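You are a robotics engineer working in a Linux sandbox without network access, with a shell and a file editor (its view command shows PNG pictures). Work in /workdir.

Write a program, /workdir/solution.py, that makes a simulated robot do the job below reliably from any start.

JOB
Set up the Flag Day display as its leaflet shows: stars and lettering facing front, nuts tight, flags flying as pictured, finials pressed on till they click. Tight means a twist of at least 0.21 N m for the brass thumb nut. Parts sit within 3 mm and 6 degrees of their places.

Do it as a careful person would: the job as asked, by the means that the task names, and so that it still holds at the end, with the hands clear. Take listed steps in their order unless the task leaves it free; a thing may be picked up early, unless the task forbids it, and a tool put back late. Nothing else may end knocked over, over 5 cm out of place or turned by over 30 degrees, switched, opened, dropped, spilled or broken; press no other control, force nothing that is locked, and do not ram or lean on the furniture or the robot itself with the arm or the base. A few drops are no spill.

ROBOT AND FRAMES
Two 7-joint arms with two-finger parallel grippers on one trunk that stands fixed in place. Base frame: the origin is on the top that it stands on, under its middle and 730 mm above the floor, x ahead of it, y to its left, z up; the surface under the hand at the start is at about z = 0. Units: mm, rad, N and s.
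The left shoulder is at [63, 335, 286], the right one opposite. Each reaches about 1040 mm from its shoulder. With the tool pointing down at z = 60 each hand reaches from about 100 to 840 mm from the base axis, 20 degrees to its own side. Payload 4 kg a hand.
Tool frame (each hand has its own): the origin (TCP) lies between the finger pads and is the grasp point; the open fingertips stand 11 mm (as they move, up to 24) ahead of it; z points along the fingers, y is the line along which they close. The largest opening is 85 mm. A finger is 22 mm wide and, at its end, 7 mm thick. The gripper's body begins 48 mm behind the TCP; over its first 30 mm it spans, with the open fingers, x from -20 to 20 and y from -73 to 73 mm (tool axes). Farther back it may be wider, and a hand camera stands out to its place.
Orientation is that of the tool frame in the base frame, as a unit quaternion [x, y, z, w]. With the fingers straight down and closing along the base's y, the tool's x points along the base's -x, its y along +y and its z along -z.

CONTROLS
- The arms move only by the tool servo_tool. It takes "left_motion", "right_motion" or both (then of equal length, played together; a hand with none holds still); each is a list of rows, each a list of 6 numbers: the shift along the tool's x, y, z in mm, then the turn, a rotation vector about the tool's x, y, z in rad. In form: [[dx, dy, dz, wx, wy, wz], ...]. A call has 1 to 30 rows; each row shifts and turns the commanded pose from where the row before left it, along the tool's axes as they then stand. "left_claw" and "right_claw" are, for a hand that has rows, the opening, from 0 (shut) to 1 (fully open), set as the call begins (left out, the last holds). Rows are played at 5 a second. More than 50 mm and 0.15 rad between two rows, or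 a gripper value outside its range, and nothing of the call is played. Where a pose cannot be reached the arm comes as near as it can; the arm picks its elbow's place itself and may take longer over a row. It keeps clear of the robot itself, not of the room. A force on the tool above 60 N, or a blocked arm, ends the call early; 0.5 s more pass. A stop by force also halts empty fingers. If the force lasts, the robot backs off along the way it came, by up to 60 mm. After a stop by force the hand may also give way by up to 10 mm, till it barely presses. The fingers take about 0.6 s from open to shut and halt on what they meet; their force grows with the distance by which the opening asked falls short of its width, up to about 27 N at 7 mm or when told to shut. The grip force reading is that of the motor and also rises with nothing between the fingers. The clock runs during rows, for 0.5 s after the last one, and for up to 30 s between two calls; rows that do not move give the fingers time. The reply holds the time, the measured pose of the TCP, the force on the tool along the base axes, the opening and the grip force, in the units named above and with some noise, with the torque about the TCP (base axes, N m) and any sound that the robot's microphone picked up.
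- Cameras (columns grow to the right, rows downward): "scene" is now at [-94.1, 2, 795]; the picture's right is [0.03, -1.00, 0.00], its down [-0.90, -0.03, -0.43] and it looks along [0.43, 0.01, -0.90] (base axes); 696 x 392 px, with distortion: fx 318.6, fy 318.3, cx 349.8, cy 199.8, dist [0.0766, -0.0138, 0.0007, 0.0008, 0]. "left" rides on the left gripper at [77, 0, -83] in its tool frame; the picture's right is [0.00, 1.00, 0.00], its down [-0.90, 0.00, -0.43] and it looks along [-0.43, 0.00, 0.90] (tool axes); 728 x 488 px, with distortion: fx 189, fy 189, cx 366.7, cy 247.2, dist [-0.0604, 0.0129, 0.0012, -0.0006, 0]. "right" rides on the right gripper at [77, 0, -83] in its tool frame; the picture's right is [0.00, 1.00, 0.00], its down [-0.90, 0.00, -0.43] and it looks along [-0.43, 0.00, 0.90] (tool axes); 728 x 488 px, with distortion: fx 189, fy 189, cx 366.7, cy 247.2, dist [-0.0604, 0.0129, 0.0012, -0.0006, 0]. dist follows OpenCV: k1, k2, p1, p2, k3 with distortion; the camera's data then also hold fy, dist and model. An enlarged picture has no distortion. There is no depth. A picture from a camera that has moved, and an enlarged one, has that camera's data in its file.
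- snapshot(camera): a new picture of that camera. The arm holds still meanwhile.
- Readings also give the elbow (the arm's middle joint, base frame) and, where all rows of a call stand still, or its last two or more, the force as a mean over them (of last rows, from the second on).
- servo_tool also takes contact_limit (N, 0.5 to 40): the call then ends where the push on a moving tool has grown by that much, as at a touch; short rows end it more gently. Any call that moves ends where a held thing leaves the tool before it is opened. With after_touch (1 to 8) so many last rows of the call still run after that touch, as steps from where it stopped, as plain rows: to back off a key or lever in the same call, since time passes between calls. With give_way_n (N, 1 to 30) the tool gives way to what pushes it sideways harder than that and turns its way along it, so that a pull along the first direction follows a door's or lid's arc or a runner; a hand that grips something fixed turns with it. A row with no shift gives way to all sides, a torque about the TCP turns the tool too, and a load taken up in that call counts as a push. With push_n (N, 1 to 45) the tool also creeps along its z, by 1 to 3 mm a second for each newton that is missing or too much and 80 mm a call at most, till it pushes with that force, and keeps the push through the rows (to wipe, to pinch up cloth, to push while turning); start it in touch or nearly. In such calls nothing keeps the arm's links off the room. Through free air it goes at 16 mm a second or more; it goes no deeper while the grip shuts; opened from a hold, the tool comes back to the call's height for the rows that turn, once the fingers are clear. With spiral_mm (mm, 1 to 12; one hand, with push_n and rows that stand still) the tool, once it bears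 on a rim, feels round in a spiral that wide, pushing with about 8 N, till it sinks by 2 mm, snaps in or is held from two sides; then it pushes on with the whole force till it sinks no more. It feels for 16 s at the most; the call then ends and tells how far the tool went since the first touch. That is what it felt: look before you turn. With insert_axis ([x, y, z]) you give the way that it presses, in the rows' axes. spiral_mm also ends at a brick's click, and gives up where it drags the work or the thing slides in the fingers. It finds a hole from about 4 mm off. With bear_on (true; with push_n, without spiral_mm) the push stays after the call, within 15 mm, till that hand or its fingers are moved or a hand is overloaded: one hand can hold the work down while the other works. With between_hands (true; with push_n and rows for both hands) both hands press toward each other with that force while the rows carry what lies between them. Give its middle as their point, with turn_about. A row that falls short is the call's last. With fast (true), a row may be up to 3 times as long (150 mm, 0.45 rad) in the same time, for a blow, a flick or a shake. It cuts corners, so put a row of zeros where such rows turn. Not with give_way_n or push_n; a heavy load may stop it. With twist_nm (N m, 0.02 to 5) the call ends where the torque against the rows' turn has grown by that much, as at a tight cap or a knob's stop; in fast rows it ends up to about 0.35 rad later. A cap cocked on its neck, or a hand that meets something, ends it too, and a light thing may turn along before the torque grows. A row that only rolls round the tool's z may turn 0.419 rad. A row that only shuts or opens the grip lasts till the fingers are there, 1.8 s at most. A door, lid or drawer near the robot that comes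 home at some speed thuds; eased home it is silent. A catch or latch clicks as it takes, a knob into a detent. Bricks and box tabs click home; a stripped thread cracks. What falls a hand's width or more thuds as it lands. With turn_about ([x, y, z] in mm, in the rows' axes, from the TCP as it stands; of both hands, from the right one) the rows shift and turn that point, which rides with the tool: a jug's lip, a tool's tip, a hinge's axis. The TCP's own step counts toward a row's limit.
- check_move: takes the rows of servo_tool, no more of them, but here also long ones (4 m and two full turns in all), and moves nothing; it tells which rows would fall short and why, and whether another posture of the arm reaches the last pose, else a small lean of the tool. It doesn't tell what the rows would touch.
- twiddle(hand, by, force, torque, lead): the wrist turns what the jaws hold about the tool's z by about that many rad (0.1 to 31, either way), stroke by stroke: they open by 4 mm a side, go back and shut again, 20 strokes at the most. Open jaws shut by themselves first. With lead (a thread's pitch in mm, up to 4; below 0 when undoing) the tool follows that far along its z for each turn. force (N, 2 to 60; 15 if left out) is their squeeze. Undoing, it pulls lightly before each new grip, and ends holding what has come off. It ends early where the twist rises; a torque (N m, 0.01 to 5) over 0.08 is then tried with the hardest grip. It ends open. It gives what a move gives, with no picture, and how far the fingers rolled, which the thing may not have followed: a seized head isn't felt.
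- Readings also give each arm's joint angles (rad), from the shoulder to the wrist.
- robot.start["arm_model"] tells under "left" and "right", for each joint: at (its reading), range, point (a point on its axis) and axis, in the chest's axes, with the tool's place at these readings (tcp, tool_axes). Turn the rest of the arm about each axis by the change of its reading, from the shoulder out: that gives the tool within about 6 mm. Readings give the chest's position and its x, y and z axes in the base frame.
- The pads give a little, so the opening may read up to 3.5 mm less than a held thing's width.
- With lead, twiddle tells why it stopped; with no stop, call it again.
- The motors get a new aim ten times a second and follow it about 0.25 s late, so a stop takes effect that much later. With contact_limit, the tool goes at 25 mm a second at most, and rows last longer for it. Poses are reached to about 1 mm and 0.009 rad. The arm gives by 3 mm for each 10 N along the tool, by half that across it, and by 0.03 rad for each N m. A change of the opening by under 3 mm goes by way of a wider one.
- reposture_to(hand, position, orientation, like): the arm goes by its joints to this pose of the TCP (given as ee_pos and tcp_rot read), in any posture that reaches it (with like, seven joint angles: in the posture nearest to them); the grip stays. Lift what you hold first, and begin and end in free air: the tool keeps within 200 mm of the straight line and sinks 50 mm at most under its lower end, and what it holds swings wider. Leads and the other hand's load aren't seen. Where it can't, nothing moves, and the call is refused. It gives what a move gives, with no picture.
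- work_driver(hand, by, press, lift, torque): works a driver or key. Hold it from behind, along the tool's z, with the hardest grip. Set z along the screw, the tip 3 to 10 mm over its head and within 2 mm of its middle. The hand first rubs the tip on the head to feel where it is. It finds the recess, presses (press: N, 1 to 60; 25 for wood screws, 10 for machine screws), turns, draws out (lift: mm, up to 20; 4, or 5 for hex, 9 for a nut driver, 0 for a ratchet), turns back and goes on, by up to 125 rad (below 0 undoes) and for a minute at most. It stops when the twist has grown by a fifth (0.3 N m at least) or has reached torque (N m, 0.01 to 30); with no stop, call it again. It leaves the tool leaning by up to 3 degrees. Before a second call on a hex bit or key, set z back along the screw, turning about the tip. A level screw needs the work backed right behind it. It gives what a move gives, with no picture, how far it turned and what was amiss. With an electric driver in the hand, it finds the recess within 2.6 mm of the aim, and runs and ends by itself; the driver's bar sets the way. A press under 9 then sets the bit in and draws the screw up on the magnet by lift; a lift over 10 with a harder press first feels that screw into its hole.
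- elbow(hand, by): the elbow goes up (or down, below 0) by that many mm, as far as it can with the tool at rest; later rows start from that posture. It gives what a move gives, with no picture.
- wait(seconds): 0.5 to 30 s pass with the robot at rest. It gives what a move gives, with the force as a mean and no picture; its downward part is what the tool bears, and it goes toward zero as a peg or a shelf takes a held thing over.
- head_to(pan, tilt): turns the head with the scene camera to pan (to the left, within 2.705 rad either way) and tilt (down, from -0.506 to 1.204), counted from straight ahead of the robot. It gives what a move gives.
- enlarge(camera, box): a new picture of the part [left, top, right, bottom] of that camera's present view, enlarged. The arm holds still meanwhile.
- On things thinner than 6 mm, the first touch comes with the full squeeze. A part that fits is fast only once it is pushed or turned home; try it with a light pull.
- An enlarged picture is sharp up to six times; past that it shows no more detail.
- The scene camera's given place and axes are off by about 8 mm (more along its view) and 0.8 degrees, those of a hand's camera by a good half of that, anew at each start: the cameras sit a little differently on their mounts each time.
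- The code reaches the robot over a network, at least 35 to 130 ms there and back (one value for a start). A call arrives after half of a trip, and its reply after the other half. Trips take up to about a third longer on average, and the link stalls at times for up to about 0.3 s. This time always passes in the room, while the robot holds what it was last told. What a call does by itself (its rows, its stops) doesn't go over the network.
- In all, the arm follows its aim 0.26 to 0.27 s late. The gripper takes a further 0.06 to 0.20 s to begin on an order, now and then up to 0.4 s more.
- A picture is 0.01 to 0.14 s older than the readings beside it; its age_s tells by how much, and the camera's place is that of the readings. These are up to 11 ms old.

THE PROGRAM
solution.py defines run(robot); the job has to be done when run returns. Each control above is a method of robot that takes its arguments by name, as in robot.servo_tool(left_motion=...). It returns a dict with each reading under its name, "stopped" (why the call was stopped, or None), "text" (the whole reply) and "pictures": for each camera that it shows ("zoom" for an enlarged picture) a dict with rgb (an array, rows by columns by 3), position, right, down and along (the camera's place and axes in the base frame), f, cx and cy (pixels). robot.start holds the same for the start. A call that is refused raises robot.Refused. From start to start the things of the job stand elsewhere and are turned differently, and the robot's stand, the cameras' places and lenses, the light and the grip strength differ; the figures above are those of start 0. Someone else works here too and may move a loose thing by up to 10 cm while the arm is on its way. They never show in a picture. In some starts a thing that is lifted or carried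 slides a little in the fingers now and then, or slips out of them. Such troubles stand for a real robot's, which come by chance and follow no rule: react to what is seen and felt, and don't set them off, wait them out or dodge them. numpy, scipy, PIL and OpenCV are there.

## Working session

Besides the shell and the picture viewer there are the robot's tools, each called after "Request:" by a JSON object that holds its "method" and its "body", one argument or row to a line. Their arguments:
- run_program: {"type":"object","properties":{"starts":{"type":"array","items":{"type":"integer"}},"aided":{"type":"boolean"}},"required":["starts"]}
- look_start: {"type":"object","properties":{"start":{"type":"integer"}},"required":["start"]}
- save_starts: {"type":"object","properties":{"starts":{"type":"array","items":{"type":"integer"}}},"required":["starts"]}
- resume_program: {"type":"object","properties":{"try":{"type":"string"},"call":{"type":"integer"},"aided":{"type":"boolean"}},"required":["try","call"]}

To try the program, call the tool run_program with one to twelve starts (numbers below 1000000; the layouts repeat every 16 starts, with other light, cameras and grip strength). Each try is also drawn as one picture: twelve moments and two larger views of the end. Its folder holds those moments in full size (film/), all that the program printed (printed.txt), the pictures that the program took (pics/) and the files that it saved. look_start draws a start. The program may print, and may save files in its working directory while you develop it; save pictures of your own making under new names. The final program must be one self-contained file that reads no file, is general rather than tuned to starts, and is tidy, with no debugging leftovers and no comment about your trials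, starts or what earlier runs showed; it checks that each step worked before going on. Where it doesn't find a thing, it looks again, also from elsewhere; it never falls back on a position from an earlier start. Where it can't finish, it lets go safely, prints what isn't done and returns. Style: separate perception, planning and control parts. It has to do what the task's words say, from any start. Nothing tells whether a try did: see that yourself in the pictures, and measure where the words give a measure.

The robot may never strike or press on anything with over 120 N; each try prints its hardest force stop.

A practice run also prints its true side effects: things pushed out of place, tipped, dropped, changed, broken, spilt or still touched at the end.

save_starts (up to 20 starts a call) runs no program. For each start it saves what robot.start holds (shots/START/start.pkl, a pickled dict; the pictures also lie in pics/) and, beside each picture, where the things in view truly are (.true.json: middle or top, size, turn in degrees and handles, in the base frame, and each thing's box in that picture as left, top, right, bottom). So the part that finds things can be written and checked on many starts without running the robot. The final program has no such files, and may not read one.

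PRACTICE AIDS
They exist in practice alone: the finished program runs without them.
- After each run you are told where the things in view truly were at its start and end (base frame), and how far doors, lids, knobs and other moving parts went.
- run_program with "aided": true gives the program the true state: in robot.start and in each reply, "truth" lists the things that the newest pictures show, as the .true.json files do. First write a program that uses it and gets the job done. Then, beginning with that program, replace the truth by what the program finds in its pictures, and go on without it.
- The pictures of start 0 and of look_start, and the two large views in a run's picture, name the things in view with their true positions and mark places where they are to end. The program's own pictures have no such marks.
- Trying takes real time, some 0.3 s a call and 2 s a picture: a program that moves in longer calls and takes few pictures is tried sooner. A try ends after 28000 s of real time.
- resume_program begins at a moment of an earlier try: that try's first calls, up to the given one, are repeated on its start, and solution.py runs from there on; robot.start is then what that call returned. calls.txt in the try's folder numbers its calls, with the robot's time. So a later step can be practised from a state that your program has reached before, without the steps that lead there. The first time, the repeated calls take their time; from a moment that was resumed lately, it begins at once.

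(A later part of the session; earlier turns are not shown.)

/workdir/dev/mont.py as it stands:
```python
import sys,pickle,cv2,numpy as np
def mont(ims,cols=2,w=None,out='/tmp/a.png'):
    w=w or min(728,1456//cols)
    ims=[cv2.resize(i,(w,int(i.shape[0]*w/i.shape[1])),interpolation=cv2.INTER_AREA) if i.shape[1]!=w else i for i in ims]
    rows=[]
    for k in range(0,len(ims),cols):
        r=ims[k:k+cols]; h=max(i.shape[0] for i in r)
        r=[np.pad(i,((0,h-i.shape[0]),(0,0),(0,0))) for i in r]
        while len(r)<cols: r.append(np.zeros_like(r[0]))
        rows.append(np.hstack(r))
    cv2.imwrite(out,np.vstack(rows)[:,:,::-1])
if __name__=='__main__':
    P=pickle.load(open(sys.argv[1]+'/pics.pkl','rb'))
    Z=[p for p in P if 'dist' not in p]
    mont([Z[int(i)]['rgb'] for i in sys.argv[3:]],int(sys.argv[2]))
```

Request:
{"method": "run_program", "body": {
  "starts": [0,1,5,7],
  "aided": true
}}

```text
start 0: the program ran to its end; ended at 1130 s after 503 calls; force stops 0; side effects: none; picture: runs/059_start0/film.png
truly, at the start (base frame, mm): cast iron foot middle [348.0, -69.0, 27.0], turned -102.0 degrees; red plinth middle [265.0, 150.0, 6.0], turned -8.0 degrees; starred arch middle [235.0, 265.0, 32.0], turned 169.0 degrees; red-staffed tin flag middle [223.0, -399.0, 84.0], turned -66.0 degrees; blue-staffed tin flag middle [326.0, -353.0, 91.0], turned -66.0 degrees; white-staffed tin flag middle [428.0, -307.0, 99.0], turned -66.0 degrees; blue-staffed tin flag middle [377.0, -330.0, 91.0], turned -66.0 degrees; red-staffed tin flag middle [274.0, -376.0, 84.0], turned -66.0 degrees; flag day plaque middle [482.0, -39.0, 26.0], turned -79.0 degrees; gilt finial middle [220.0, 73.0, 17.0], turned -150.0 degrees; gilt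 finial middle [184.0, -49.0, 17.0], turned 157.0 degrees; gilt finial middle [206.0, 6.0, 17.0], turned 161.0 degrees; gilt finial middle [202.0, -91.0, 17.0], turned 179.0 degrees; gilt finial middle [230.0, -45.0, 17.0], turned -150.0 degrees; brass thumb nut middle [490.0, 74.0, 7.0], turned -176.0 degrees; brass thumb nut middle [487.0, -169.0, 7.0], turned -169.0 degrees
truly, at the end (base frame, mm): cast iron foot middle [347.0, -68.0, 27.0], turned -103.0 degrees; red plinth middle [360.0, -71.0, 24.0], turned 77.0 degrees; starred arch middle [360.0, -71.0, 62.0], turned -103.0 degrees; red-staffed tin flag middle [369.0, 33.0, 80.0], turned 77.0 degrees; blue-staffed tin flag middle [376.0, 8.0, 123.0], turned 79.0 degrees; white-staffed tin flag middle [368.0, -112.0, 153.0], turned -102.0 degrees; blue-staffed tin flag middle [345.0, -149.0, 122.0], turned -102.0 degrees; red-staffed tin flag middle [324.0, -168.0, 80.0], turned -102.0 degrees; flag day plaque middle [309.0, -59.0, 27.0], turned -103.0 degrees; gilt finial middle [378.0, 9.0, 219.0], turned -177.0 degrees; gilt finial middle [377.0, -80.0, 250.0], turned 129.0 degrees; gilt finial middle [346.0, -151.0, 219.0], turned 87.0 degrees; gilt finial middle [378.0, 64.0, 164.0], turned -125.0 degrees; gilt finial middle [319.0, -200.0, 164.0], turned 147.0 degrees; brass thumb nut middle [338.0, -167.0, 51.0], turned 121.0 degrees; brass thumb nut middle [380.0, 25.0, 51.0], turned 151.0 degrees

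start 1: the program ran to its end; ended at 1056 s after 481 calls; force stops 0; side effects: none; picture: runs/059_start1/film.png
truly, at the start (base frame, mm): cast iron foot middle [364.0, -44.0, 27.0], turned -87.0 degrees; red plinth middle [283.0, 315.0, 6.0], turned 9.0 degrees; starred arch middle [253.0, 184.0, 32.0], turned -15.0 degrees; red-staffed tin flag middle [274.0, -316.0, 84.0], turned -82.0 degrees; blue-staffed tin flag middle [385.0, -301.0, 91.0], turned -82.0 degrees; white-staffed tin flag middle [496.0, -286.0, 99.0], turned -82.0 degrees; blue-staffed tin flag middle [440.0, -293.0, 91.0], turned -82.0 degrees; red-staffed tin flag middle [329.0, -308.0, 84.0], turned -82.0 degrees; flag day plaque middle [515.0, -45.0, 26.0], turned -95.0 degrees; gilt finial middle [268.0, 32.0, 17.0], turned 163.0 degrees; gilt finial middle [265.0, -27.0, 17.0], turned 166.0 degrees; gilt finial middle [179.0, -69.0, 17.0], turned -30.0 degrees; gilt finial middle [251.0, -107.0, 17.0], turned 21.0 degrees; gilt finial middle [201.0, -107.0, 17.0], turned 152.0 degrees; brass thumb nut middle [414.0, 132.0, 7.0], turned -163.0 degrees; brass thumb nut middle [469.0, -142.0, 7.0], turned 163.0 degrees
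truly, at the end (base frame, mm): cast iron foot middle [365.0, -45.0, 27.0], turned -87.0 degrees; red plinth middle [376.0, -44.0, 24.0], turned 93.0 degrees; starred arch middle [377.0, -44.0, 62.0], turned -87.0 degrees; red-staffed tin flag middle [356.0, 58.0, 80.0], turned 95.0 degrees; blue-staffed tin flag middle [381.0, -123.0, 122.0], turned -88.0 degrees; white-staffed tin flag middle [394.0, -82.0, 153.0], turned -87.0 degrees; blue-staffed tin flag middle [375.0, 36.0, 122.0], turned 93.0 degrees; red-staffed tin flag middle [368.0, -147.0, 80.0], turned -88.0 degrees; flag day plaque middle [324.0, -46.0, 27.0], turned -87.0 degrees; gilt finial middle [372.0, -180.0, 164.0], turned 41.0 degrees; gilt finial middle [392.0, -48.0, 250.0], turned -175.0 degrees; gilt finial middle [356.0, 91.0, 164.0], turned 72.0 degrees; gilt finial middle [377.0, 38.0, 219.0], turned 81.0 degrees; gilt finial middle [382.0, -125.0, 219.0], turned 43.0 degrees; brass thumb nut middle [382.0, -142.0, 51.0], turned 125.0 degrees; brass thumb nut middle [371.0, 54.0, 51.0], turned 155.0 degrees

start 5: the program ran to its end; ended at 1132 s after 515 calls; force stops 0; side effects: none; picture: runs/059_start5/film.png
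truly, at the start (base frame, mm): cast iron foot middle [354.0, -58.0, 27.0], turned -100.0 degrees; red plinth middle [314.0, 149.0, 6.0], turned -2.0 degrees; starred arch middle [372.0, 261.0, 32.0], turned -19.0 degrees; red-staffed tin flag middle [261.0, -322.0, 84.0], turned -92.0 degrees; blue-staffed tin flag middle [373.0, -326.0, 91.0], turned -92.0 degrees; white-staffed tin flag middle [485.0, -329.0, 99.0], turned -92.0 degrees; blue-staffed tin flag middle [429.0, -327.0, 91.0], turned -92.0 degrees; red-staffed tin flag middle [317.0, -324.0, 84.0], turned -92.0 degrees; flag day plaque middle [482.0, -24.0, 26.0], turned -71.0 degrees; gilt finial middle [160.0, -27.0, 17.0], turned -171.0 degrees; gilt finial middle [195.0, 27.0, 17.0], turned 168.0 degrees; gilt finial middle [207.0, -30.0, 17.0], turned -178.0 degrees; gilt finial middle [192.0, -90.0, 17.0], turned -164.0 degrees; gilt finial middle [326.0, -221.0, 17.0], turned 180.0 degrees; brass thumb nut middle [475.0, 108.0, 7.0], turned -176.0 degrees; brass thumb nut middle [468.0, -156.0, 7.0], turned 35.0 degrees
truly, at the end (base frame, mm): cast iron foot middle [354.0, -58.0, 27.0], turned -100.0 degrees; red plinth middle [365.0, -61.0, 24.0], turned 80.0 degrees; starred arch middle [366.0, -59.0, 62.0], turned -100.0 degrees; red-staffed tin flag middle [366.0, 45.0, 80.0], turned 83.0 degrees; blue-staffed tin flag middle [354.0, -138.0, 122.0], turned -99.0 degrees; white-staffed tin flag middle [375.0, -101.0, 153.0], turned -100.0 degrees; blue-staffed tin flag middle [378.0, 19.0, 122.0], turned 82.0 degrees; red-staffed tin flag middle [336.0, -159.0, 80.0], turned -98.0 degrees; flag day plaque middle [314.0, -51.0, 27.0], turned -99.0 degrees; gilt finial middle [383.0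, -68.0, 250.0], turned -167.0 degrees; gilt finial middle [380.0, 21.0, 219.0], turned -142.0 degrees; gilt finial middle [372.0, 77.0, 164.0], turned -117.0 degrees; gilt finial middle [355.0, -140.0, 219.0], turned 82.0 degrees; gilt finial middle [331.0, -191.0, 164.0], turned -121.0 degrees; brass thumb nut middle [349.0, -157.0, 51.0], turned 106.0 degrees; brass thumb nut middle [382.0, 37.0, 51.0], turned 38.0 degrees

start 7: the program ran to its end; ended at 1130 s after 473 calls; force stops 0; side effects: none; picture: runs/059_start7/film.png
truly, at the start (base frame, mm): cast iron foot middle [343.0, -369.0, 27.0], turned -100.0 degrees; red plinth middle [327.0, -101.0, 6.0], turned -3.0 degrees; starred arch middle [186.0, 33.0, 32.0], turned 12.0 degrees; red-staffed tin flag middle [214.0, -668.0, 84.0], turned -82.0 degrees; blue-staffed tin flag middle [325.0, -652.0, 91.0], turned -82.0 degrees; white-staffed tin flag middle [436.0, -636.0, 99.0], turned -82.0 degrees; blue-staffed tin flag middle [381.0, -644.0, 91.0], turned -82.0 degrees; red-staffed tin flag middle [270.0, -660.0, 84.0], turned -82.0 degrees; flag day plaque middle [473.0, -314.0, 26.0], turned -94.0 degrees; gilt finial middle [287.0, -208.0, 17.0], turned -154.0 degrees; gilt finial middle [350.0, -166.0, 17.0], turned -172.0 degrees; gilt finial middle [238.0, -348.0, 17.0], turned -162.0 degrees; gilt finial middle [197.0, -385.0, 17.0], turned -9.0 degrees; gilt finial middle [243.0, -482.0, 17.0], turned 168.0 degrees; brass thumb nut middle [480.0, -196.0, 7.0], turned -58.0 degrees; brass thumb nut middle [458.0, -469.0, 7.0], turned -178.0 degrees
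truly, at the end (base frame, mm): cast iron foot middle [343.0, -369.0, 27.0], turned -100.0 degrees; red plinth middle [356.0, -371.0, 24.0], turned 80.0 degrees; starred arch middle [356.0, -372.0, 62.0], turned -100.0 degrees; red-staffed tin flag middle [326.0, -471.0, 80.0], turned -99.0 degrees; blue-staffed tin flag middle [342.0, -450.0, 122.0], turned -101.0 degrees; white-staffed tin flag middle [365.0, -413.0, 153.0], turned -99.0 degrees; blue-staffed tin flag middle [370.0, -294.0, 122.0], turned 81.0 degrees; red-staffed tin flag middle [359.0, -268.0, 80.0], turned 80.0 degrees; flag day plaque middle [304.0, -362.0, 27.0], turned -100.0 degrees; gilt finial middle [371.0, -380.0, 250.0], turned 122.0 degrees; gilt finial middle [343.0, -453.0, 219.0], turned 149.0 degrees; gilt finial middle [365.0, -236.0, 164.0], turned -76.0 degrees; gilt finial middle [373.0, -292.0, 219.0], turned -154.0 degrees; gilt finial middle [322.0, -504.0, 164.0], turned 124.0 degrees; brass thumb nut middle [339.0, -468.0, 51.0], turned -160.0 degrees; brass thumb nut middle [372.0, -275.0, 51.0], turned 173.0 degrees
```

```bash
cd /workdir/dev; cat ed.py; ls x8.py x9.py ../x8.py; cut -c1-260 /tmp/dry.txt; diff ../src_056/c_planning.py ../src/c_planning.py | head -70
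```

```text
import os; os.chdir('/workdir')
def sub(path, old, new):
    s=open(path).read(); assert old in s, (path, old[:70]); open(path,'w').write(s.replace(old,new))
def cut(path, start, end, new):
    s=open(path).read(); i=s.index(start); j=s.index(end,i) if end else len(s); open(path,'w').write(s[:i]+new+s[j:])
A,B,C,D,J=[f'src/{n}.py' for n in ('a_models','b_perception','c_planning','d_control','e_job')]
TAIL='dev/tail.py'
x8.py
0 p:0.4 a:0.1 ln:0.1 rn:0.1 p:1.1/30 [180]wf:0.1 [-90]rbf:0.7 [90]lbf:0.2 [-90]rrf:0.9 [118]lrf:0.8/21v flrf:0.4/30 frrf:0.2 flbf:0.0 frbf:0.1 fwf:0.1 35s
1 p:0.4 a:0.1 ln:0.2 rn:0.1 p:1.1/30 [180]wf:0.1 [90]rbf:0.6/21 [180]lbf:0.1v [-60]rrf:0.6 [118]lrf:0.5/21 flrf:0.4/30 frrf:0.1 flbf:0.1 frbf:0.1 fwf:0.1 34s
2 p:0.4 a:0.1 ln:0.1 rn:0.2 p:1.0/30 [180]wf:0.1 [90]rbf:0.8 [180]lbf:0.1v [30]rrf:1.1 [118]lrf:0.5/21 flrf:0.4/30 frrf:0.4 flbf:0.0 frbf:0.1 fwf:0.1 31s
3 p:0.8 a:0.1 ln:0.1 rn:0.1 p:1.1/30 [180]wf:0.0 [-90]rbf:0.5 [180]lbf:0.2 [32]rrf@L:1.1/21 [90]lrf@L:0.8 flrf@L:0.6 frbf@L:1.1 frrf:1.0/30v flbf:0.5 fwf:0.1 24s
4 p:0.4 a:0.0 ln:0.1 rn:0.1 p:1.1/30 [180]wf:0.1 [-90]rbf:0.6 [180]lbf:0.1 [118]lrf:0.4/21 [-90]rrf@L:0.7 frrf@L:0.0 flbf@L:0.1 frbf@L:0.0 fwf@L:0.1 flrf:0.5 25s
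5 p:0.4 a:0.1 ln:0.1 rn:0.1 p:1.1/30 [180]wf:0.1 [90]rbf:0.8 [180]lbf:0.2 [-90]rrf:1.0 [118]lrf:0.6/21v flrf:0.6/30 frrf:0.3 flbf:0.1 frbf:0.0 fwf:0.1 27s
6 p:0.3 a@L:0.8 rn@L:0.1 ln:0.3 p:1.2/30 [180]wf:0.1 [90]lbf:0.3v [-90]rbf@L:0.5 [32]rrf@L:0.8/21 [148]lrf:1.8/21 frrf:0.6 flbf:0.6/30 frbf:0.2 fwf:0.3 flrf@L:1.0/30 28s
7 p:0.4 a:0.2 ln:0.1 rn:0.1 p:1.1/30 [180]wf:0.1 [-90]rbf:0.3 [180]lbf:0.1 [-90]rrf:0.4 [90]lrf:0.3v frrf:0.6/30 flbf:0.3/30 frbf:0.1 fwf:0.1 flrf@L:0.6 32s
8 p:0.4 a:0.1 ln:0.1 rn:0.1 p:1.0/30 [180]wf:0.1 [90]rbf:0.8 [180]lbf:0.2 [-60]rrf:1.0 [118]lrf:0.8/21 flrf:0.4/30 frrf:0.2 flbf:0.0 frbf:0.0 fwf:0.1 24s
9 p:0.4 a:0.1 ln:0.1 rn:0.2 p:1.0/30 [180]wf:0.1 [90]rbf:0.8 [180]lbf:0.2v [-120]rrf:0.9 [118]lrf:0.7/21 flrf:0.5/30 frrf:0.1 flbf:0.1 frbf:0.0 fwf:0.1 30s
10 p:0.4 a:0.0 ln:0.1 rn:0.1 p:1.1/30 [180]wf:0.1 [90]rbf:0.8 [180]lbf:0.2 [-60]rrf:0.8 [-64]lrf:0.8/32 flrf:0.5/30 frrf:0.1 flbf:0.1 frbf:0.1 fwf:0.1 29s
11 p:0.4 a:0.1 ln:0.2 rn:0.1 p:1.1/30 [180]wf:0.1 [-90]rbf:0.4 [180]lbf:0.1 [90]lrf:0.5/21 [30]rrf@L:1.3 frrf@L:0.1 flbf@L:0.2 frbf@L:0.1 fwf@L:0.0 flrf:0.4 27s
12 p:0.5 a:0.1 ln:0.5 rn:0.1 p:1.1/30 [180]wf:0.1 [-90]rbf:0.7 [180]lbf:0.1v [-90]rrf:0.5 [118]lrf:0.7/21 flrf:0.4/30 frrf:0.0 flbf:0.1 frbf:0.0 fwf:0.1 27s
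13 p:0.4 a:0.1 ln:0.1 rn:0.4 p:1.5 [180]wf:0.1 [-90]rbf:0.5 [180]lbf:0.1 [-60]rrf:0.9 [90]lrf:0.3v flrf:0.5/30 frrf:0.6 frbf:0.5/30 fwf:0.3/30 flbf:0.4/30 30s
14 p:0.4 a:0.2 ln:0.1 rn:0.5 p:1.0/30 [180]wf:0.1 [90]rbf:0.8 [180]lbf:0.2 [-90]rrf:1.1v [118]lrf:0.5/21 flrf:0.7/30 frrf:0.8 flbf:0.1 frbf:0.1 fwf:0.1 28s
15 p:0.4 a@L:0.9/25 ln@L:0.1 rn@L:0.1 p@L:1.0/30 [90]wf@L:0.3 [-90]rbf@L:0.3 [-90]lbf@L:0.2 [35]rrf@L:0.9/32 [118]lrf:1.0/21 frrf:0.4 flbf:0.1 frbf:0.0 fwf:0.1 flrf@L:0.5 27s
229,231c229,238
<     """A tilt above zero would bring the camera over the finial, which then hides the staff from it."""
<     return [grip_at(z + corner_drop(tilt), x, 0, tilt, 16, 0.03 * abs(x) + 0.03 * (z - 3))
<             for x, z, tilt in product((-6, -3, 0, 3, 6), (3, 9), (-45, -30, -15, 0))]
---
>     """The pads reach well past the finial's axis, or it would be squeezed out.
>     A tilt above zero would bring the camera over the finial, which then hides the staff from it."""
>     return [grip_at(z + corner_drop(tilt), x, 0, tilt, 16, 0.03 * abs(x) + 0.03 * (z - 3) + 0.2 * (reach < 4))
>             for x, z, tilt in product((-6, -3, 0, 3, 6), (3, 9), (-45, -30, -15, 0)) if (reach := x + corner_drop(90 + tilt)) > 2.9]
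> 
> 
> def endwise_grips():
>     """On a lying finial's base and point, for when there is no room for a finger at its side."""
>     return [Grip(frame(FINIAL.middle) @ turn(sense * 90 * DEG * X) @ shift(aside, 0, 5 - fingertip(FINIAL_HEIGHT)), 0.5 + (aside / 8) ** 2)
>             for sense, aside in product((-1, 1), range(-8, 9, 2))]
561c568
< def plan_all(arms, tolls, steps, things, room):
---
> def plan_all(arms, tolls, steps, things, room, taken=None):
563c570
<     tolls tells for each arm what it costs to bring it into play."""
---
>     tolls tells for each arm what it costs to bring it into play; taken is a thing that is sure to be in the hand by then."""
570c577
<         parked, guarded = other.boxes(other.parked), other.guarded_boxes()
---
>         at_seat, guarded = room.boxes(without=taken) + other.boxes(other.parked), other.guarded_boxes()
575c582
<             costs = to_pick[:, usable] + [seat.cost for seat in seat_reaches(arm, step, [grips[k].tool for k in usable], room.boxes() + parked)]
---
>             costs = to_pick[:, usable] + [seat.cost for seat in seat_reaches(arm, step, [grips[k].tool for k in usable], at_seat)]
584c591
<     plans, costs = plan_all(arms, tolls, steps, things, room)
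---
>     plans, costs = plan_all(arms, tolls, steps, things, room, things[0] if len(things) == 1 else None)
595c602
<     to_go = plan_all(arms, tolls, [step], stops, room)[1][0]
---
>     to_go = plan_all(arms, tolls, [step], stops, room, thing)[1][0]
596a604,606
>     if step.shape is FINIAL and costs.min() > 1.5:
>         endwise = [replace(move, width=FINIAL_HEIGHT, grips=endwise_grips()) for move in moves]
>         plans, costs = min((plans, costs), plan_all(arms, tolls, endwise, [thing], room), key=lambda option: option[1].min())ls: cannot access 'x9.py': No such file or directory
ls: cannot access '../x8.py': No such file or directory
```

```bash
cd /workdir/dev && python3 final.py; cd /workdir; python3 -m py_compile solution.py && echo OK; wc solution.py; grep -nE "open\(|pickle|np\.save|np\.load|imwrite|imread|truth|log\(" solution.py | head; grep -n "^import\|^from" solution.py; ps aux --sort=-%cpu | head -5
```

```text
/workdir/solution.py 2787 lines; longest 150 ; hooks left []
unused: []
OK
  2786  17591 143974 solution.py
446:        logs = np.log((self.smooth + 3) / (self.wood + 3)).astype(np.float32)
481:    red, blue = np.log(colours[:, 0] / colours[:, 1]), np.log(colours[:, 2] / colours[:, 1])
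6:from contextlib import suppress
7:from dataclasses import dataclass, field, replace
8:from functools import cached_property
9:from itertools import product
11:import cv2
12:import numpy as np
13:from scipy.optimize import linear_sum_assignment
14:from scipy.spatial.transform import Rotation
USER       PID %CPU %MEM    VSZ   RSS TTY      STAT START   TIME COMMAND
root         1  0.5  0.3  67552 14664 ?        S<Ll Dec22   4:33 /process_api --firecracker-init --addr 0.0.0.0:2024 --max-ws-buffer-size 32768 --block-local-connections --log-vsock-port 5002 --control-vsock-port 5001 --listen-vsock-port 2024 --tcp-readiness-only --auth-required
root     10496  0.0  0.0      0     0 ?        I    01:25   0:00 [kworker/1:2-cgroup_pidlist_destroy]
root        43  0.0  0.0      0     0 ?        SN   Dec22   0:07 [khugepaged]
```

```bash
cd /workdir; cp solution.py solution_final_060.py; rm -rf src_060; cp -r src src_060
```

```text
(no output)
```

Request:
{"method": "run_program", "body": {
  "starts": [173,174,175,176,177,178,179,180,181,182],
  "aided": false
}}

```text
start 173: the program ran to its end; ended at 1071 s after 459 calls; force stops 0; side effects: none; picture: runs/060_start173/film.png
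truly, at the start (base frame, mm): cast iron foot middle [344.0, -234.0, 27.0], turned -100.0 degrees; red plinth middle [264.0, -21.0, 6.0], turned 3.0 degrees; starred arch middle [228.0, 77.0, 32.0], turned 170.0 degrees; red-staffed tin flag middle [200.0, -496.0, 84.0], turned -120.0 degrees; blue-staffed tin flag middle [297.0, -553.0, 91.0], turned -120.0 degrees; white-staffed tin flag middle [393.0, -610.0, 99.0], turned -120.0 degrees; blue-staffed tin flag middle [345.0, -581.0, 91.0], turned -120.0 degrees; red-staffed tin flag middle [248.0, -524.0, 84.0], turned -120.0 degrees; flag day plaque middle [484.0, -242.0, 26.0], turned -101.0 degrees; gilt finial middle [170.0, -231.0, 17.0], turned 147.0 degrees; gilt finial middle [191.0, -189.0, 17.0], turned 96.0 degrees; gilt finial middle [218.0, -241.0, 17.0], turned -159.0 degrees; gilt finial middle [226.0, -284.0, 17.0], turned -140.0 degrees; gilt finial middle [195.0, -373.0, 17.0], turned 147.0 degrees; brass thumb nut middle [472.0, -116.0, 7.0], turned 161.0 degrees; brass thumb nut middle [493.0, -341.0, 7.0], turned -152.0 degrees
truly, at the end (base frame, mm): cast iron foot middle [344.0, -234.0, 27.0], turned -100.0 degrees; red plinth middle [356.0, -236.0, 24.0], turned 80.0 degrees; starred arch middle [356.0, -235.0, 62.0], turned -100.0 degrees; red-staffed tin flag middle [359.0, -131.0, 80.0], turned 80.0 degrees; blue-staffed tin flag middle [370.0, -157.0, 122.0], turned 81.0 degrees; white-staffed tin flag middle [364.0, -277.0, 153.0], turned -99.0 degrees; blue-staffed tin flag middle [343.0, -314.0, 122.0], turned -98.0 degrees; red-staffed tin flag middle [321.0, -333.0, 80.0], turned -101.0 degrees; flag day plaque middle [305.0, -226.0, 27.0], turned -100.0 degrees; gilt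 finial middle [370.0, -243.0, 250.0], turned 77.0 degrees; gilt finial middle [313.0, -365.0, 164.0], turned 29.0 degrees; gilt finial middle [341.0, -316.0, 219.0], turned 149.0 degrees; gilt finial middle [366.0, -99.0, 164.0], turned -49.0 degrees; gilt finial middle [372.0, -155.0, 219.0], turned 46.0 degrees; brass thumb nut middle [339.0, -332.0, 51.0], turned 105.0 degrees; brass thumb nut middle [373.0, -139.0, 51.0], turned -132.0 degrees

start 174: the program ran to its end; ended at 1161 s after 523 calls; force stops 0; side effects: none; picture: runs/060_start174/film.png
truly, at the start (base frame, mm): cast iron foot middle [289.0, -72.0, 27.0], turned -91.0 degrees; red plinth middle [276.0, 137.0, 6.0], turned -7.0 degrees; starred arch middle [216.0, 245.0, 32.0], turned 7.0 degrees; red-staffed tin flag middle [204.0, -345.0, 84.0], turned -110.0 degrees; blue-staffed tin flag middle [309.0, -384.0, 91.0], turned -110.0 degrees; white-staffed tin flag middle [414.0, -423.0, 99.0], turned -110.0 degrees; blue-staffed tin flag middle [361.0, -403.0, 91.0], turned -110.0 degrees; red-staffed tin flag middle [256.0, -365.0, 84.0], turned -110.0 degrees; flag day plaque middle [423.0, -96.0, 26.0], turned -81.0 degrees; gilt finial middle [108.0, -24.0, 17.0], turned -176.0 degrees; gilt finial middle [187.0, 4.0, 17.0], turned 180.0 degrees; gilt finial middle [169.0, -57.0, 17.0], turned -28.0 degrees; gilt finial middle [193.0, -132.0, 17.0], turned -160.0 degrees; gilt finial middle [191.0, -243.0, 17.0], turned -167.0 degrees; brass thumb nut middle [430.0, 47.0, 7.0], turned 172.0 degrees; brass thumb nut middle [344.0, -238.0, 7.0], turned -166.0 degrees
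truly, at the end (base frame, mm): cast iron foot middle [289.0, -72.0, 27.0], turned -91.0 degrees; red plinth middle [301.0, -72.0, 24.0], turned 89.0 degrees; starred arch middle [301.0, -71.0, 62.0], turned -91.0 degrees; red-staffed tin flag middle [287.0, 32.0, 80.0], turned 91.0 degrees; blue-staffed tin flag middle [302.0, -151.0, 122.0], turned -90.0 degrees; white-staffed tin flag middle [318.0, -111.0, 153.0], turned -90.0 degrees; blue-staffed tin flag middle [301.0, 8.0, 122.0], turned 92.0 degrees; red-staffed tin flag middle [286.0, -174.0, 80.0], turned -89.0 degrees; flag day plaque middle [249.0, -72.0, 27.0], turned -91.0 degrees; gilt finial middle [304.0, 10.0, 219.0], turned -131.0 degrees; gilt finial middle [303.0, -153.0, 219.0], turned 87.0 degrees; gilt finial middle [286.0, -207.0, 164.0], turned -107.0 degrees; gilt finial middle [320.0, -77.0, 250.0], turned 169.0 degrees; gilt finial middle [290.0, 65.0, 164.0], turned -146.0 degrees; brass thumb nut middle [302.0, 26.0, 51.0], turned 154.0 degrees; brass thumb nut middle [300.0, -170.0, 51.0], turned 151.0 degrees

start 175: the program ran to its end; ended at 1085 s after 480 calls; force stops 0; side effects: none; picture: runs/060_start175/film.png
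truly, at the start (base frame, mm): cast iron foot middle [298.0, -33.0, 27.0], turned -88.0 degrees; red plinth middle [272.0, 214.0, 6.0], turned 15.0 degrees; starred arch middle [237.0, 375.0, 32.0], turned -158.0 degrees; red-staffed tin flag middle [235.0, -332.0, 84.0], turned -69.0 degrees; blue-staffed tin flag middle [340.0, -293.0, 91.0], turned -69.0 degrees; white-staffed tin flag middle [445.0, -253.0, 99.0], turned -69.0 degrees; blue-staffed tin flag middle [392.0, -273.0, 91.0], turned -69.0 degrees; red-staffed tin flag middle [288.0, -312.0, 84.0], turned -69.0 degrees; flag day plaque middle [418.0, 18.0, 26.0], turned -96.0 degrees; gilt finial middle [235.0, 123.0, 17.0], turned -173.0 degrees; gilt finial middle [150.0, 107.0, 17.0], turned -165.0 degrees; gilt finial middle [147.0, -41.0, 17.0], turned -178.0 degrees; gilt finial middle [210.0, -15.0, 17.0], turned -112.0 degrees; gilt finial middle [138.0, 16.0, 17.0], turned 105.0 degrees; brass thumb nut middle [429.0, 138.0, 7.0], turned -168.0 degrees; brass thumb nut middle [428.0, -86.0, 7.0], turned -177.0 degrees
truly, at the end (base frame, mm): cast iron foot middle [298.0, -33.0, 27.0], turned -88.0 degrees; red plinth middle [310.0, -32.0, 24.0], turned 92.0 degrees; starred arch middle [311.0, -33.0, 62.0], turned -88.0 degrees; red-staffed tin flag middle [293.0, 70.0, 80.0], turned 93.0 degrees; blue-staffed tin flag middle [307.0, 47.0, 122.0], turned 94.0 degrees; white-staffed tin flag middle [328.0, -72.0, 153.0], turned -89.0 degrees; blue-staffed tin flag middle [316.0, -112.0, 122.0], turned -87.0 degrees; red-staffed tin flag middle [299.0, -136.0, 80.0], turned -88.0 degrees; flag day plaque middle [259.0, -34.0, 27.0], turned -88.0 degrees; gilt finial middle [329.0,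 -37.0, 250.0], turned 67.0 degrees; gilt finial middle [317.0, -114.0, 219.0], turned 123.0 degrees; gilt finial middle [295.0, 102.0, 164.0], turned -124.0 degrees; gilt finial middle [308.0, 49.0, 219.0], turned -61.0 degrees; gilt finial middle [299.0, -169.0, 164.0], turned 53.0 degrees; brass thumb nut middle [313.0, -130.0, 51.0], turned 160.0 degrees; brass thumb nut middle [307.0, 66.0, 51.0], turned 129.0 degrees

start 176: the program ran to its end; ended at 983 s after 441 calls; force stops 0; side effects: none; picture: runs/060_start176/film.png
truly, at the start (base frame, mm): cast iron foot middle [348.0, -69.0, 27.0], turned -102.0 degrees; red plinth middle [265.0, 150.0, 6.0], turned -8.0 degrees; starred arch middle [235.0, 265.0, 32.0], turned 169.0 degrees; red-staffed tin flag middle [223.0, -399.0, 84.0], turned -66.0 degrees; blue-staffed tin flag middle [326.0, -353.0, 91.0], turned -66.0 degrees; white-staffed tin flag middle [428.0, -307.0, 99.0], turned -66.0 degrees; blue-staffed tin flag middle [377.0, -330.0, 91.0], turned -66.0 degrees; red-staffed tin flag middle [274.0, -376.0, 84.0], turned -66.0 degrees; flag day plaque middle [482.0, -39.0, 26.0], turned -79.0 degrees; gilt finial middle [220.0, 73.0, 17.0], turned -150.0 degrees; gilt finial middle [184.0, -49.0, 17.0], turned 157.0 degrees; gilt finial middle [206.0, 6.0, 17.0], turned 161.0 degrees; gilt finial middle [202.0, -91.0, 17.0], turned 179.0 degrees; gilt finial middle [230.0, -45.0, 17.0], turned -150.0 degrees; brass thumb nut middle [490.0, 74.0, 7.0], turned -176.0 degrees; brass thumb nut middle [487.0, -169.0, 7.0], turned -169.0 degrees
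truly, at the end (base frame, mm): cast iron foot middle [347.0, -69.0, 27.0], turned -103.0 degrees; red plinth middle [360.0, -71.0, 24.0], turned 77.0 degrees; starred arch middle [359.0, -71.0, 62.0], turned -103.0 degrees; red-staffed tin flag middle [367.0, 33.0, 80.0], turned 79.0 degrees; blue-staffed tin flag middle [377.0, 7.0, 123.0], turned 79.0 degrees; white-staffed tin flag middle [366.0, -113.0, 153.0], turned -102.0 degrees; blue-staffed tin flag middle [342.0, -148.0, 122.0], turned -101.0 degrees; red-staffed tin flag middle [322.0, -168.0, 80.0], turned -102.0 degrees; flag day plaque middle [308.0, -59.0, 27.0], turned -103.0 degrees; gilt finial middle [340.0, -150.0, 219.0], turned 78.0 degrees; gilt finial middle [376.0, 64.0, 164.0], turned -133.0 degrees; gilt finial middle [315.0, -200.0, 164.0], turned 94.0 degrees; gilt finial middle [373.0, -79.0, 250.0], turned -163.0 degrees; gilt finial middle [381.0, 9.0, 220.0], turned -99.0 degrees; brass thumb nut middle [381.0, 24.0, 51.0], turned 53.0 degrees; brass thumb nut middle [338.0, -167.0, 51.0], turned -9.0 degrees

start 177: the program ran to its end; ended at 1028 s after 481 calls; force stops 0; side effects: none; picture: runs/060_start177/film.png
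truly, at the start (base frame, mm): cast iron foot middle [364.0, -44.0, 27.0], turned -87.0 degrees; red plinth middle [283.0, 315.0, 6.0], turned 9.0 degrees; starred arch middle [253.0, 184.0, 32.0], turned -15.0 degrees; red-staffed tin flag middle [274.0, -316.0, 84.0], turned -82.0 degrees; blue-staffed tin flag middle [385.0, -301.0, 91.0], turned -82.0 degrees; white-staffed tin flag middle [496.0, -286.0, 99.0], turned -82.0 degrees; blue-staffed tin flag middle [440.0, -293.0, 91.0], turned -82.0 degrees; red-staffed tin flag middle [329.0, -308.0, 84.0], turned -82.0 degrees; flag day plaque middle [515.0, -45.0, 26.0], turned -95.0 degrees; gilt finial middle [268.0, 32.0, 17.0], turned 163.0 degrees; gilt finial middle [265.0, -27.0, 17.0], turned 166.0 degrees; gilt finial middle [179.0, -69.0, 17.0], turned -30.0 degrees; gilt finial middle [251.0, -107.0, 17.0], turned 21.0 degrees; gilt finial middle [201.0, -107.0, 17.0], turned 152.0 degrees; brass thumb nut middle [414.0, 132.0, 7.0], turned -163.0 degrees; brass thumb nut middle [469.0, -142.0, 7.0], turned 163.0 degrees
truly, at the end (base frame, mm): cast iron foot middle [364.0, -44.0, 27.0], turned -87.0 degrees; red plinth middle [377.0, -43.0, 24.0], turned 93.0 degrees; starred arch middle [376.0, -45.0, 62.0], turned -87.0 degrees; red-staffed tin flag middle [356.0, 58.0, 80.0], turned 93.0 degrees; blue-staffed tin flag middle [381.0, -124.0, 122.0], turned -85.0 degrees; white-staffed tin flag middle [394.0, -83.0, 153.0], turned -86.0 degrees; blue-staffed tin flag middle [372.0, 35.0, 122.0], turned 94.0 degrees; red-staffed tin flag middle [368.0, -148.0, 80.0], turned -85.0 degrees; flag day plaque middle [325.0, -46.0, 27.0], turned -87.0 degrees; gilt finial middle [369.0, -181.0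, 164.0], turned 53.0 degrees; gilt finial middle [391.0, -49.0, 250.0], turned 169.0 degrees; gilt finial middle [355.0, 90.0, 164.0], turned 37.0 degrees; gilt finial middle [374.0, 37.0, 219.0], turned 69.0 degrees; gilt finial middle [380.0, -126.0, 219.0], turned 34.0 degrees; brass thumb nut middle [381.0, -142.0, 51.0], turned 128.0 degrees; brass thumb nut middle [371.0, 54.0, 51.0], turned 157.0 degrees

start 178: the program ran to its end; ended at 977 s after 448 calls; force stops 0; side effects: none; picture: runs/060_start178/film.png
truly, at the start (base frame, mm): cast iron foot middle [348.0, -67.0, 27.0], turned -87.0 degrees; red plinth middle [360.0, 150.0, 6.0], turned 0.0 degrees; starred arch middle [273.0, 284.0, 32.0], turned -32.0 degrees; red-staffed tin flag middle [215.0, -335.0, 84.0], turned -89.0 degrees; blue-staffed tin flag middle [327.0, -333.0, 91.0], turned -89.0 degrees; white-staffed tin flag middle [439.0, -332.0, 99.0], turned -89.0 degrees; blue-staffed tin flag middle [383.0, -333.0, 91.0], turned -89.0 degrees; red-staffed tin flag middle [271.0, -334.0, 84.0], turned -89.0 degrees; flag day plaque middle [471.0, -27.0, 26.0], turned -98.0 degrees; gilt finial middle [189.0, 16.0, 17.0], turned 155.0 degrees; gilt finial middle [195.0, -51.0, 17.0], turned -175.0 degrees; gilt finial middle [251.0, 39.0, 17.0], turned -58.0 degrees; gilt finial middle [251.0, -36.0, 17.0], turned 178.0 degrees; gilt finial middle [220.0, -162.0, 17.0], turned 153.0 degrees; brass thumb nut middle [485.0, 84.0, 7.0], turned -160.0 degrees; brass thumb nut middle [478.0, -146.0, 7.0], turned 154.0 degrees
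truly, at the end (base frame, mm): cast iron foot middle [347.0, -68.0, 27.0], turned -87.0 degrees; red plinth middle [359.0, -66.0, 24.0], turned 93.0 degrees; starred arch middle [359.0, -66.0, 62.0], turned -87.0 degrees; red-staffed tin flag middle [339.0, 36.0, 80.0], turned 93.0 degrees; blue-staffed tin flag middle [365.0, -146.0, 123.0], turned -86.0 degrees; white-staffed tin flag middle [377.0, -105.0, 153.0], turned -86.0 degrees; blue-staffed tin flag middle [357.0, 13.0, 122.0], turned 93.0 degrees; red-staffed tin flag middle [350.0, -170.0, 80.0], turned -88.0 degrees; flag day plaque middle [307.0, -69.0, 27.0], turned -87.0 degrees; gilt finial middle [354.0, -202.0, 164.0], turned 99.0 degrees; gilt finial middle [337.0, 68.0, 164.0], turned -103.0 degrees; gilt finial middle [365.0, -148.0, 219.0], turned -149.0 degrees; gilt finial middle [359.0, 15.0, 219.0], turned -136.0 degrees; gilt finial middle [375.0, -71.0, 250.0], turned 171.0 degrees; brass thumb nut middle [355.0, 31.0, 51.0], turned -176.0 degrees; brass thumb nut middle [364.0, -165.0, 51.0], turned 121.0 degrees

start 179: the program ran to its end; ended at 1024 s after 475 calls; force stops 0; side effects: none; picture: runs/060_start179/film.png
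truly, at the start (base frame, mm): cast iron foot middle [225.0, 39.0, 27.0], turned -93.0 degrees; red plinth middle [255.0, 252.0, 6.0], turned 1.0 degrees; starred arch middle [288.0, 327.0, 32.0], turned -1.0 degrees; red-staffed tin flag middle [141.0, -184.0, 84.0], turned -106.0 degrees; blue-staffed tin flag middle [249.0, -215.0, 91.0], turned -106.0 degrees; white-staffed tin flag middle [357.0, -245.0, 99.0], turned -106.0 degrees; blue-staffed tin flag middle [303.0, -230.0, 91.0], turned -106.0 degrees; red-staffed tin flag middle [195.0, -200.0, 84.0], turned -106.0 degrees; flag day plaque middle [330.0, 82.0, 26.0], turned -90.0 degrees; gilt finial middle [107.0, 164.0, 17.0], turned 87.0 degrees; gilt finial middle [91.0, 47.0, 17.0], turned 167.0 degrees; gilt finial middle [104.0, 120.0, 17.0], turned 145.0 degrees; gilt finial middle [129.0, 50.0, 17.0], turned 173.0 degrees; gilt finial middle [132.0, 7.0, 17.0], turned -167.0 degrees; brass thumb nut middle [377.0, 181.0, 7.0], turned 148.0 degrees; brass thumb nut middle [389.0, 82.0, 7.0], turned -172.0 degrees
truly, at the end (base frame, mm): cast iron foot middle [225.0, 39.0, 27.0], turned -93.0 degrees; red plinth middle [236.0, 38.0, 24.0], turned 87.0 degrees; starred arch middle [237.0, 38.0, 62.0], turned -93.0 degrees; red-staffed tin flag middle [228.0, 142.0, 80.0], turned 88.0 degrees; blue-staffed tin flag middle [241.0, 118.0, 122.0], turned 89.0 degrees; white-staffed tin flag middle [252.0, -2.0, 153.0], turned -93.0 degrees; blue-staffed tin flag middle [235.0, -41.0, 122.0], turned -92.0 degrees; red-staffed tin flag middle [217.0, -64.0, 80.0], turned -93.0 degrees; flag day plaque middle [185.0, 41.0, 27.0], turned -93.0 degrees; gilt finial middle [217.0, -97.0, 164.0],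 turned -78.0 degrees; gilt finial middle [243.0, 120.0, 219.0], turned 29.0 degrees; gilt finial middle [231.0, 174.0, 164.0], turned -165.0 degrees; gilt finial middle [256.0, 32.0, 250.0], turned 138.0 degrees; gilt finial middle [237.0, -43.0, 219.0], turned -49.0 degrees; brass thumb nut middle [243.0, 136.0, 51.0], turned 99.0 degrees; brass thumb nut middle [232.0, -60.0, 51.0], turned 159.0 degrees

start 180: the program ran to its end; ended at 1012 s after 457 calls; force stops 0; side effects: none; picture: runs/060_start180/film.png
truly, at the start (base frame, mm): cast iron foot middle [346.0, -57.0, 27.0], turned 81.0 degrees; red plinth middle [414.0, 185.0, 6.0], turned -3.0 degrees; starred arch middle [367.0, 286.0, 32.0], turned 8.0 degrees; red-staffed tin flag middle [257.0, -318.0, 84.0], turned -87.0 degrees; blue-staffed tin flag middle [368.0, -312.0, 91.0], turned -87.0 degrees; white-staffed tin flag middle [480.0, -305.0, 99.0], turned -87.0 degrees; blue-staffed tin flag middle [424.0, -308.0, 91.0], turned -87.0 degrees; red-staffed tin flag middle [313.0, -314.0, 84.0], turned -87.0 degrees; flag day plaque middle [477.0, -24.0, 26.0], turned -96.0 degrees; gilt finial middle [332.0, 124.0, 17.0], turned 178.0 degrees; gilt finial middle [199.0, -106.0, 17.0], turned 165.0 degrees; gilt finial middle [214.0, 40.0, 17.0], turned -157.0 degrees; gilt finial middle [238.0, -102.0, 17.0], turned -171.0 degrees; gilt finial middle [209.0, -166.0, 17.0], turned -148.0 degrees; brass thumb nut middle [471.0, 71.0, 7.0], turned -165.0 degrees; brass thumb nut middle [491.0, -123.0, 7.0], turned 154.0 degrees
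truly, at the end (base frame, mm): cast iron foot middle [345.0, -57.0, 27.0], turned 81.0 degrees; red plinth middle [333.0, -56.0, 24.0], turned 81.0 degrees; starred arch middle [334.0, -55.0, 62.0], turned 81.0 degrees; red-staffed tin flag middle [335.0, -159.0, 80.0], turned -98.0 degrees; blue-staffed tin flag middle [344.0, 24.0, 122.0], turned 84.0 degrees; white-staffed tin flag middle [323.0, -13.0, 153.0], turned 83.0 degrees; blue-staffed tin flag middle [322.0, -133.0, 122.0], turned -98.0 degrees; red-staffed tin flag middle [362.0, 45.0, 80.0], turned 83.0 degrees; flag day plaque middle [385.0, -63.0, 27.0], turned 81.0 degrees; gilt finial middle [321.0, -135.0, 219.0], turned 80.0 degrees; gilt finial middle [366.0, 78.0, 164.0], turned -147.0 degrees; gilt finial middle [319.0, -47.0, 250.0], turned -165.0 degrees; gilt finial middle [331.0, -192.0, 164.0], turned 95.0 degrees; gilt finial middle [345.0, 26.0, 219.0], turned -78.0 degrees; brass thumb nut middle [318.0, -152.0, 51.0], turned 120.0 degrees; brass thumb nut middle [348.0, 42.0, 51.0], turned 115.0 degrees

start 181: the program ran to its end; ended at 1210 s after 541 calls; force stops 0; side effects: none; picture: runs/060_start181/film.png
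truly, at the start (base frame, mm): cast iron foot middle [354.0, -58.0, 27.0], turned -100.0 degrees; red plinth middle [314.0, 149.0, 6.0], turned -2.0 degrees; starred arch middle [372.0, 261.0, 32.0], turned -19.0 degrees; red-staffed tin flag middle [261.0, -322.0, 84.0], turned -92.0 degrees; blue-staffed tin flag middle [373.0, -326.0, 91.0], turned -92.0 degrees; white-staffed tin flag middle [485.0, -329.0, 99.0], turned -92.0 degrees; blue-staffed tin flag middle [429.0, -327.0, 91.0], turned -92.0 degrees; red-staffed tin flag middle [317.0, -324.0, 84.0], turned -92.0 degrees; flag day plaque middle [482.0, -24.0, 26.0], turned -71.0 degrees; gilt finial middle [160.0, -27.0, 17.0], turned -171.0 degrees; gilt finial middle [195.0, 27.0, 17.0], turned 168.0 degrees; gilt finial middle [207.0, -30.0, 17.0], turned -178.0 degrees; gilt finial middle [192.0, -90.0, 17.0], turned -164.0 degrees; gilt finial middle [326.0, -221.0, 17.0], turned 180.0 degrees; brass thumb nut middle [475.0, 108.0, 7.0], turned -176.0 degrees; brass thumb nut middle [468.0, -156.0, 7.0], turned 35.0 degrees
truly, at the end (base frame, mm): cast iron foot middle [354.0, -58.0, 27.0], turned -100.0 degrees; red plinth middle [366.0, -60.0, 24.0], turned 80.0 degrees; starred arch middle [365.0, -60.0, 62.0], turned -100.0 degrees; red-staffed tin flag middle [368.0, 44.0, 80.0], turned 81.0 degrees; blue-staffed tin flag middle [352.0, -139.0, 122.0], turned -99.0 degrees; white-staffed tin flag middle [374.0, -102.0, 153.0], turned -100.0 degrees; blue-staffed tin flag middle [380.0, 18.0, 122.0], turned 81.0 degrees; red-staffed tin flag middle [332.0, -159.0, 80.0], turned -101.0 degrees; flag day plaque middle [314.0, -51.0, 27.0], turned -100.0 degrees; gilt finial middle [373.0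, 76.0, 164.0], turned -123.0 degrees; gilt finial middle [381.0, 20.0, 219.0], turned -143.0 degrees; gilt finial middle [380.0, -68.0, 250.0], turned -158.0 degrees; gilt finial middle [352.0, -141.0, 219.0], turned 80.0 degrees; gilt finial middle [326.0, -191.0, 164.0], turned -142.0 degrees; brass thumb nut middle [349.0, -157.0, 51.0], turned 111.0 degrees; brass thumb nut middle [382.0, 37.0, 51.0], turned 27.0 degrees

start 182: the program ran to its end; ended at 1390 s after 616 calls; force stops 0; side effects: none; picture: runs/060_start182/film.png
truly, at the start (base frame, mm): cast iron foot middle [244.0, 21.0, 27.0], turned -87.0 degrees; red plinth middle [278.0, 251.0, 6.0], turned 9.0 degrees; starred arch middle [323.0, 366.0, 32.0], turned -176.0 degrees; red-staffed tin flag middle [146.0, -273.0, 84.0], turned -77.0 degrees; blue-staffed tin flag middle [255.0, -247.0, 91.0], turned -77.0 degrees; white-staffed tin flag middle [365.0, -222.0, 99.0], turned -77.0 degrees; blue-staffed tin flag middle [310.0, -234.0, 91.0], turned -77.0 degrees; red-staffed tin flag middle [201.0, -260.0, 84.0], turned -77.0 degrees; flag day plaque middle [410.0, 62.0, 26.0], turned -95.0 degrees; gilt finial middle [115.0, 218.0, 17.0], turned -176.0 degrees; gilt finial middle [71.0, 38.0, 17.0], turned 95.0 degrees; gilt finial middle [145.0, 53.0, 17.0], turned -178.0 degrees; gilt finial middle [143.0, 7.0, 17.0], turned 89.0 degrees; gilt finial middle [150.0, -74.0, 17.0], turned -179.0 degrees; brass thumb nut middle [377.0, 156.0, 7.0], turned 169.0 degrees; brass thumb nut middle [351.0, 40.0, 7.0], turned -176.0 degrees
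truly, at the end (base frame, mm): cast iron foot middle [244.0, 21.0, 27.0], turned -87.0 degrees; red plinth middle [256.0, 22.0, 24.0], turned 93.0 degrees; starred arch middle [256.0, 22.0, 62.0], turned -87.0 degrees; red-staffed tin flag middle [236.0, 124.0, 80.0], turned 96.0 degrees; blue-staffed tin flag middle [253.0, 101.0, 122.0], turned 95.0 degrees; white-staffed tin flag middle [275.0, -16.0, 153.0], turned -87.0 degrees; blue-staffed tin flag middle [264.0, -57.0, 122.0], turned -85.0 degrees; red-staffed tin flag middle [249.0, -81.0, 80.0], turned -85.0 degrees; flag day plaque middle [204.0, 19.0, 27.0], turned -87.0 degrees; gilt finial middle [265.0, -59.0, 219.0], turned -70.0 degrees; gilt finial middle [256.0, 104.0, 219.0], turned 16.0 degrees; gilt finial middle [252.0, -114.0, 164.0], turned 123.0 degrees; gilt finial middle [276.0, 18.0, 250.0], turned 60.0 degrees; gilt finial middle [237.0, 157.0, 164.0], turned -63.0 degrees; brass thumb nut middle [261.0, -77.0, 51.0], turned 74.0 degrees; brass thumb nut middle [251.0, 119.0, 51.0], turned -45.0 degrees
```

```bash
cd /workdir; cmp solution.py solution_final_060.py && echo same; for s in 173 174 175 176 177 178 179 180 181 182; do echo "== $s: $(wc -c < runs/060_start$s/printed.txt) bytes"; cat runs/060_start$s/printed.txt; done; tail -5 runs/060_start182/calls.txt | cut -c1-300; cat /tmp/m.py; ls runs/060_start182/film
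```

```text
same
== 173: 0 bytes
== 174: 0 bytes
== 175: 0 bytes
== 176: 0 bytes
== 177: 0 bytes
== 178: 0 bytes
== 179: 0 bytes
== 180: 0 bytes
== 181: 0 bytes
== 182: 0 bytes
611 1376.6 s enlarge
612 1379.8 s reposture_to
613 1379.8 s enlarge
614 1385.8 s reposture_to
615 1389.5 s reposture_to
import sys; sys.path.insert(0,'/workdir/dev')
import cv2,numpy as np
from mont import mont
ims=[cv2.imread(f)[:,:,::-1] for f in sys.argv[2:]]
mont(ims,int(sys.argv[1]))
00_0s.png
01_40s.png
02_96s.png
03_136s.png
04_195s.png
05_315s.png
06_459s.png
07_704s.png
08_824s.png
09_966s.png
10_1191s.png
11_1390s.png
```

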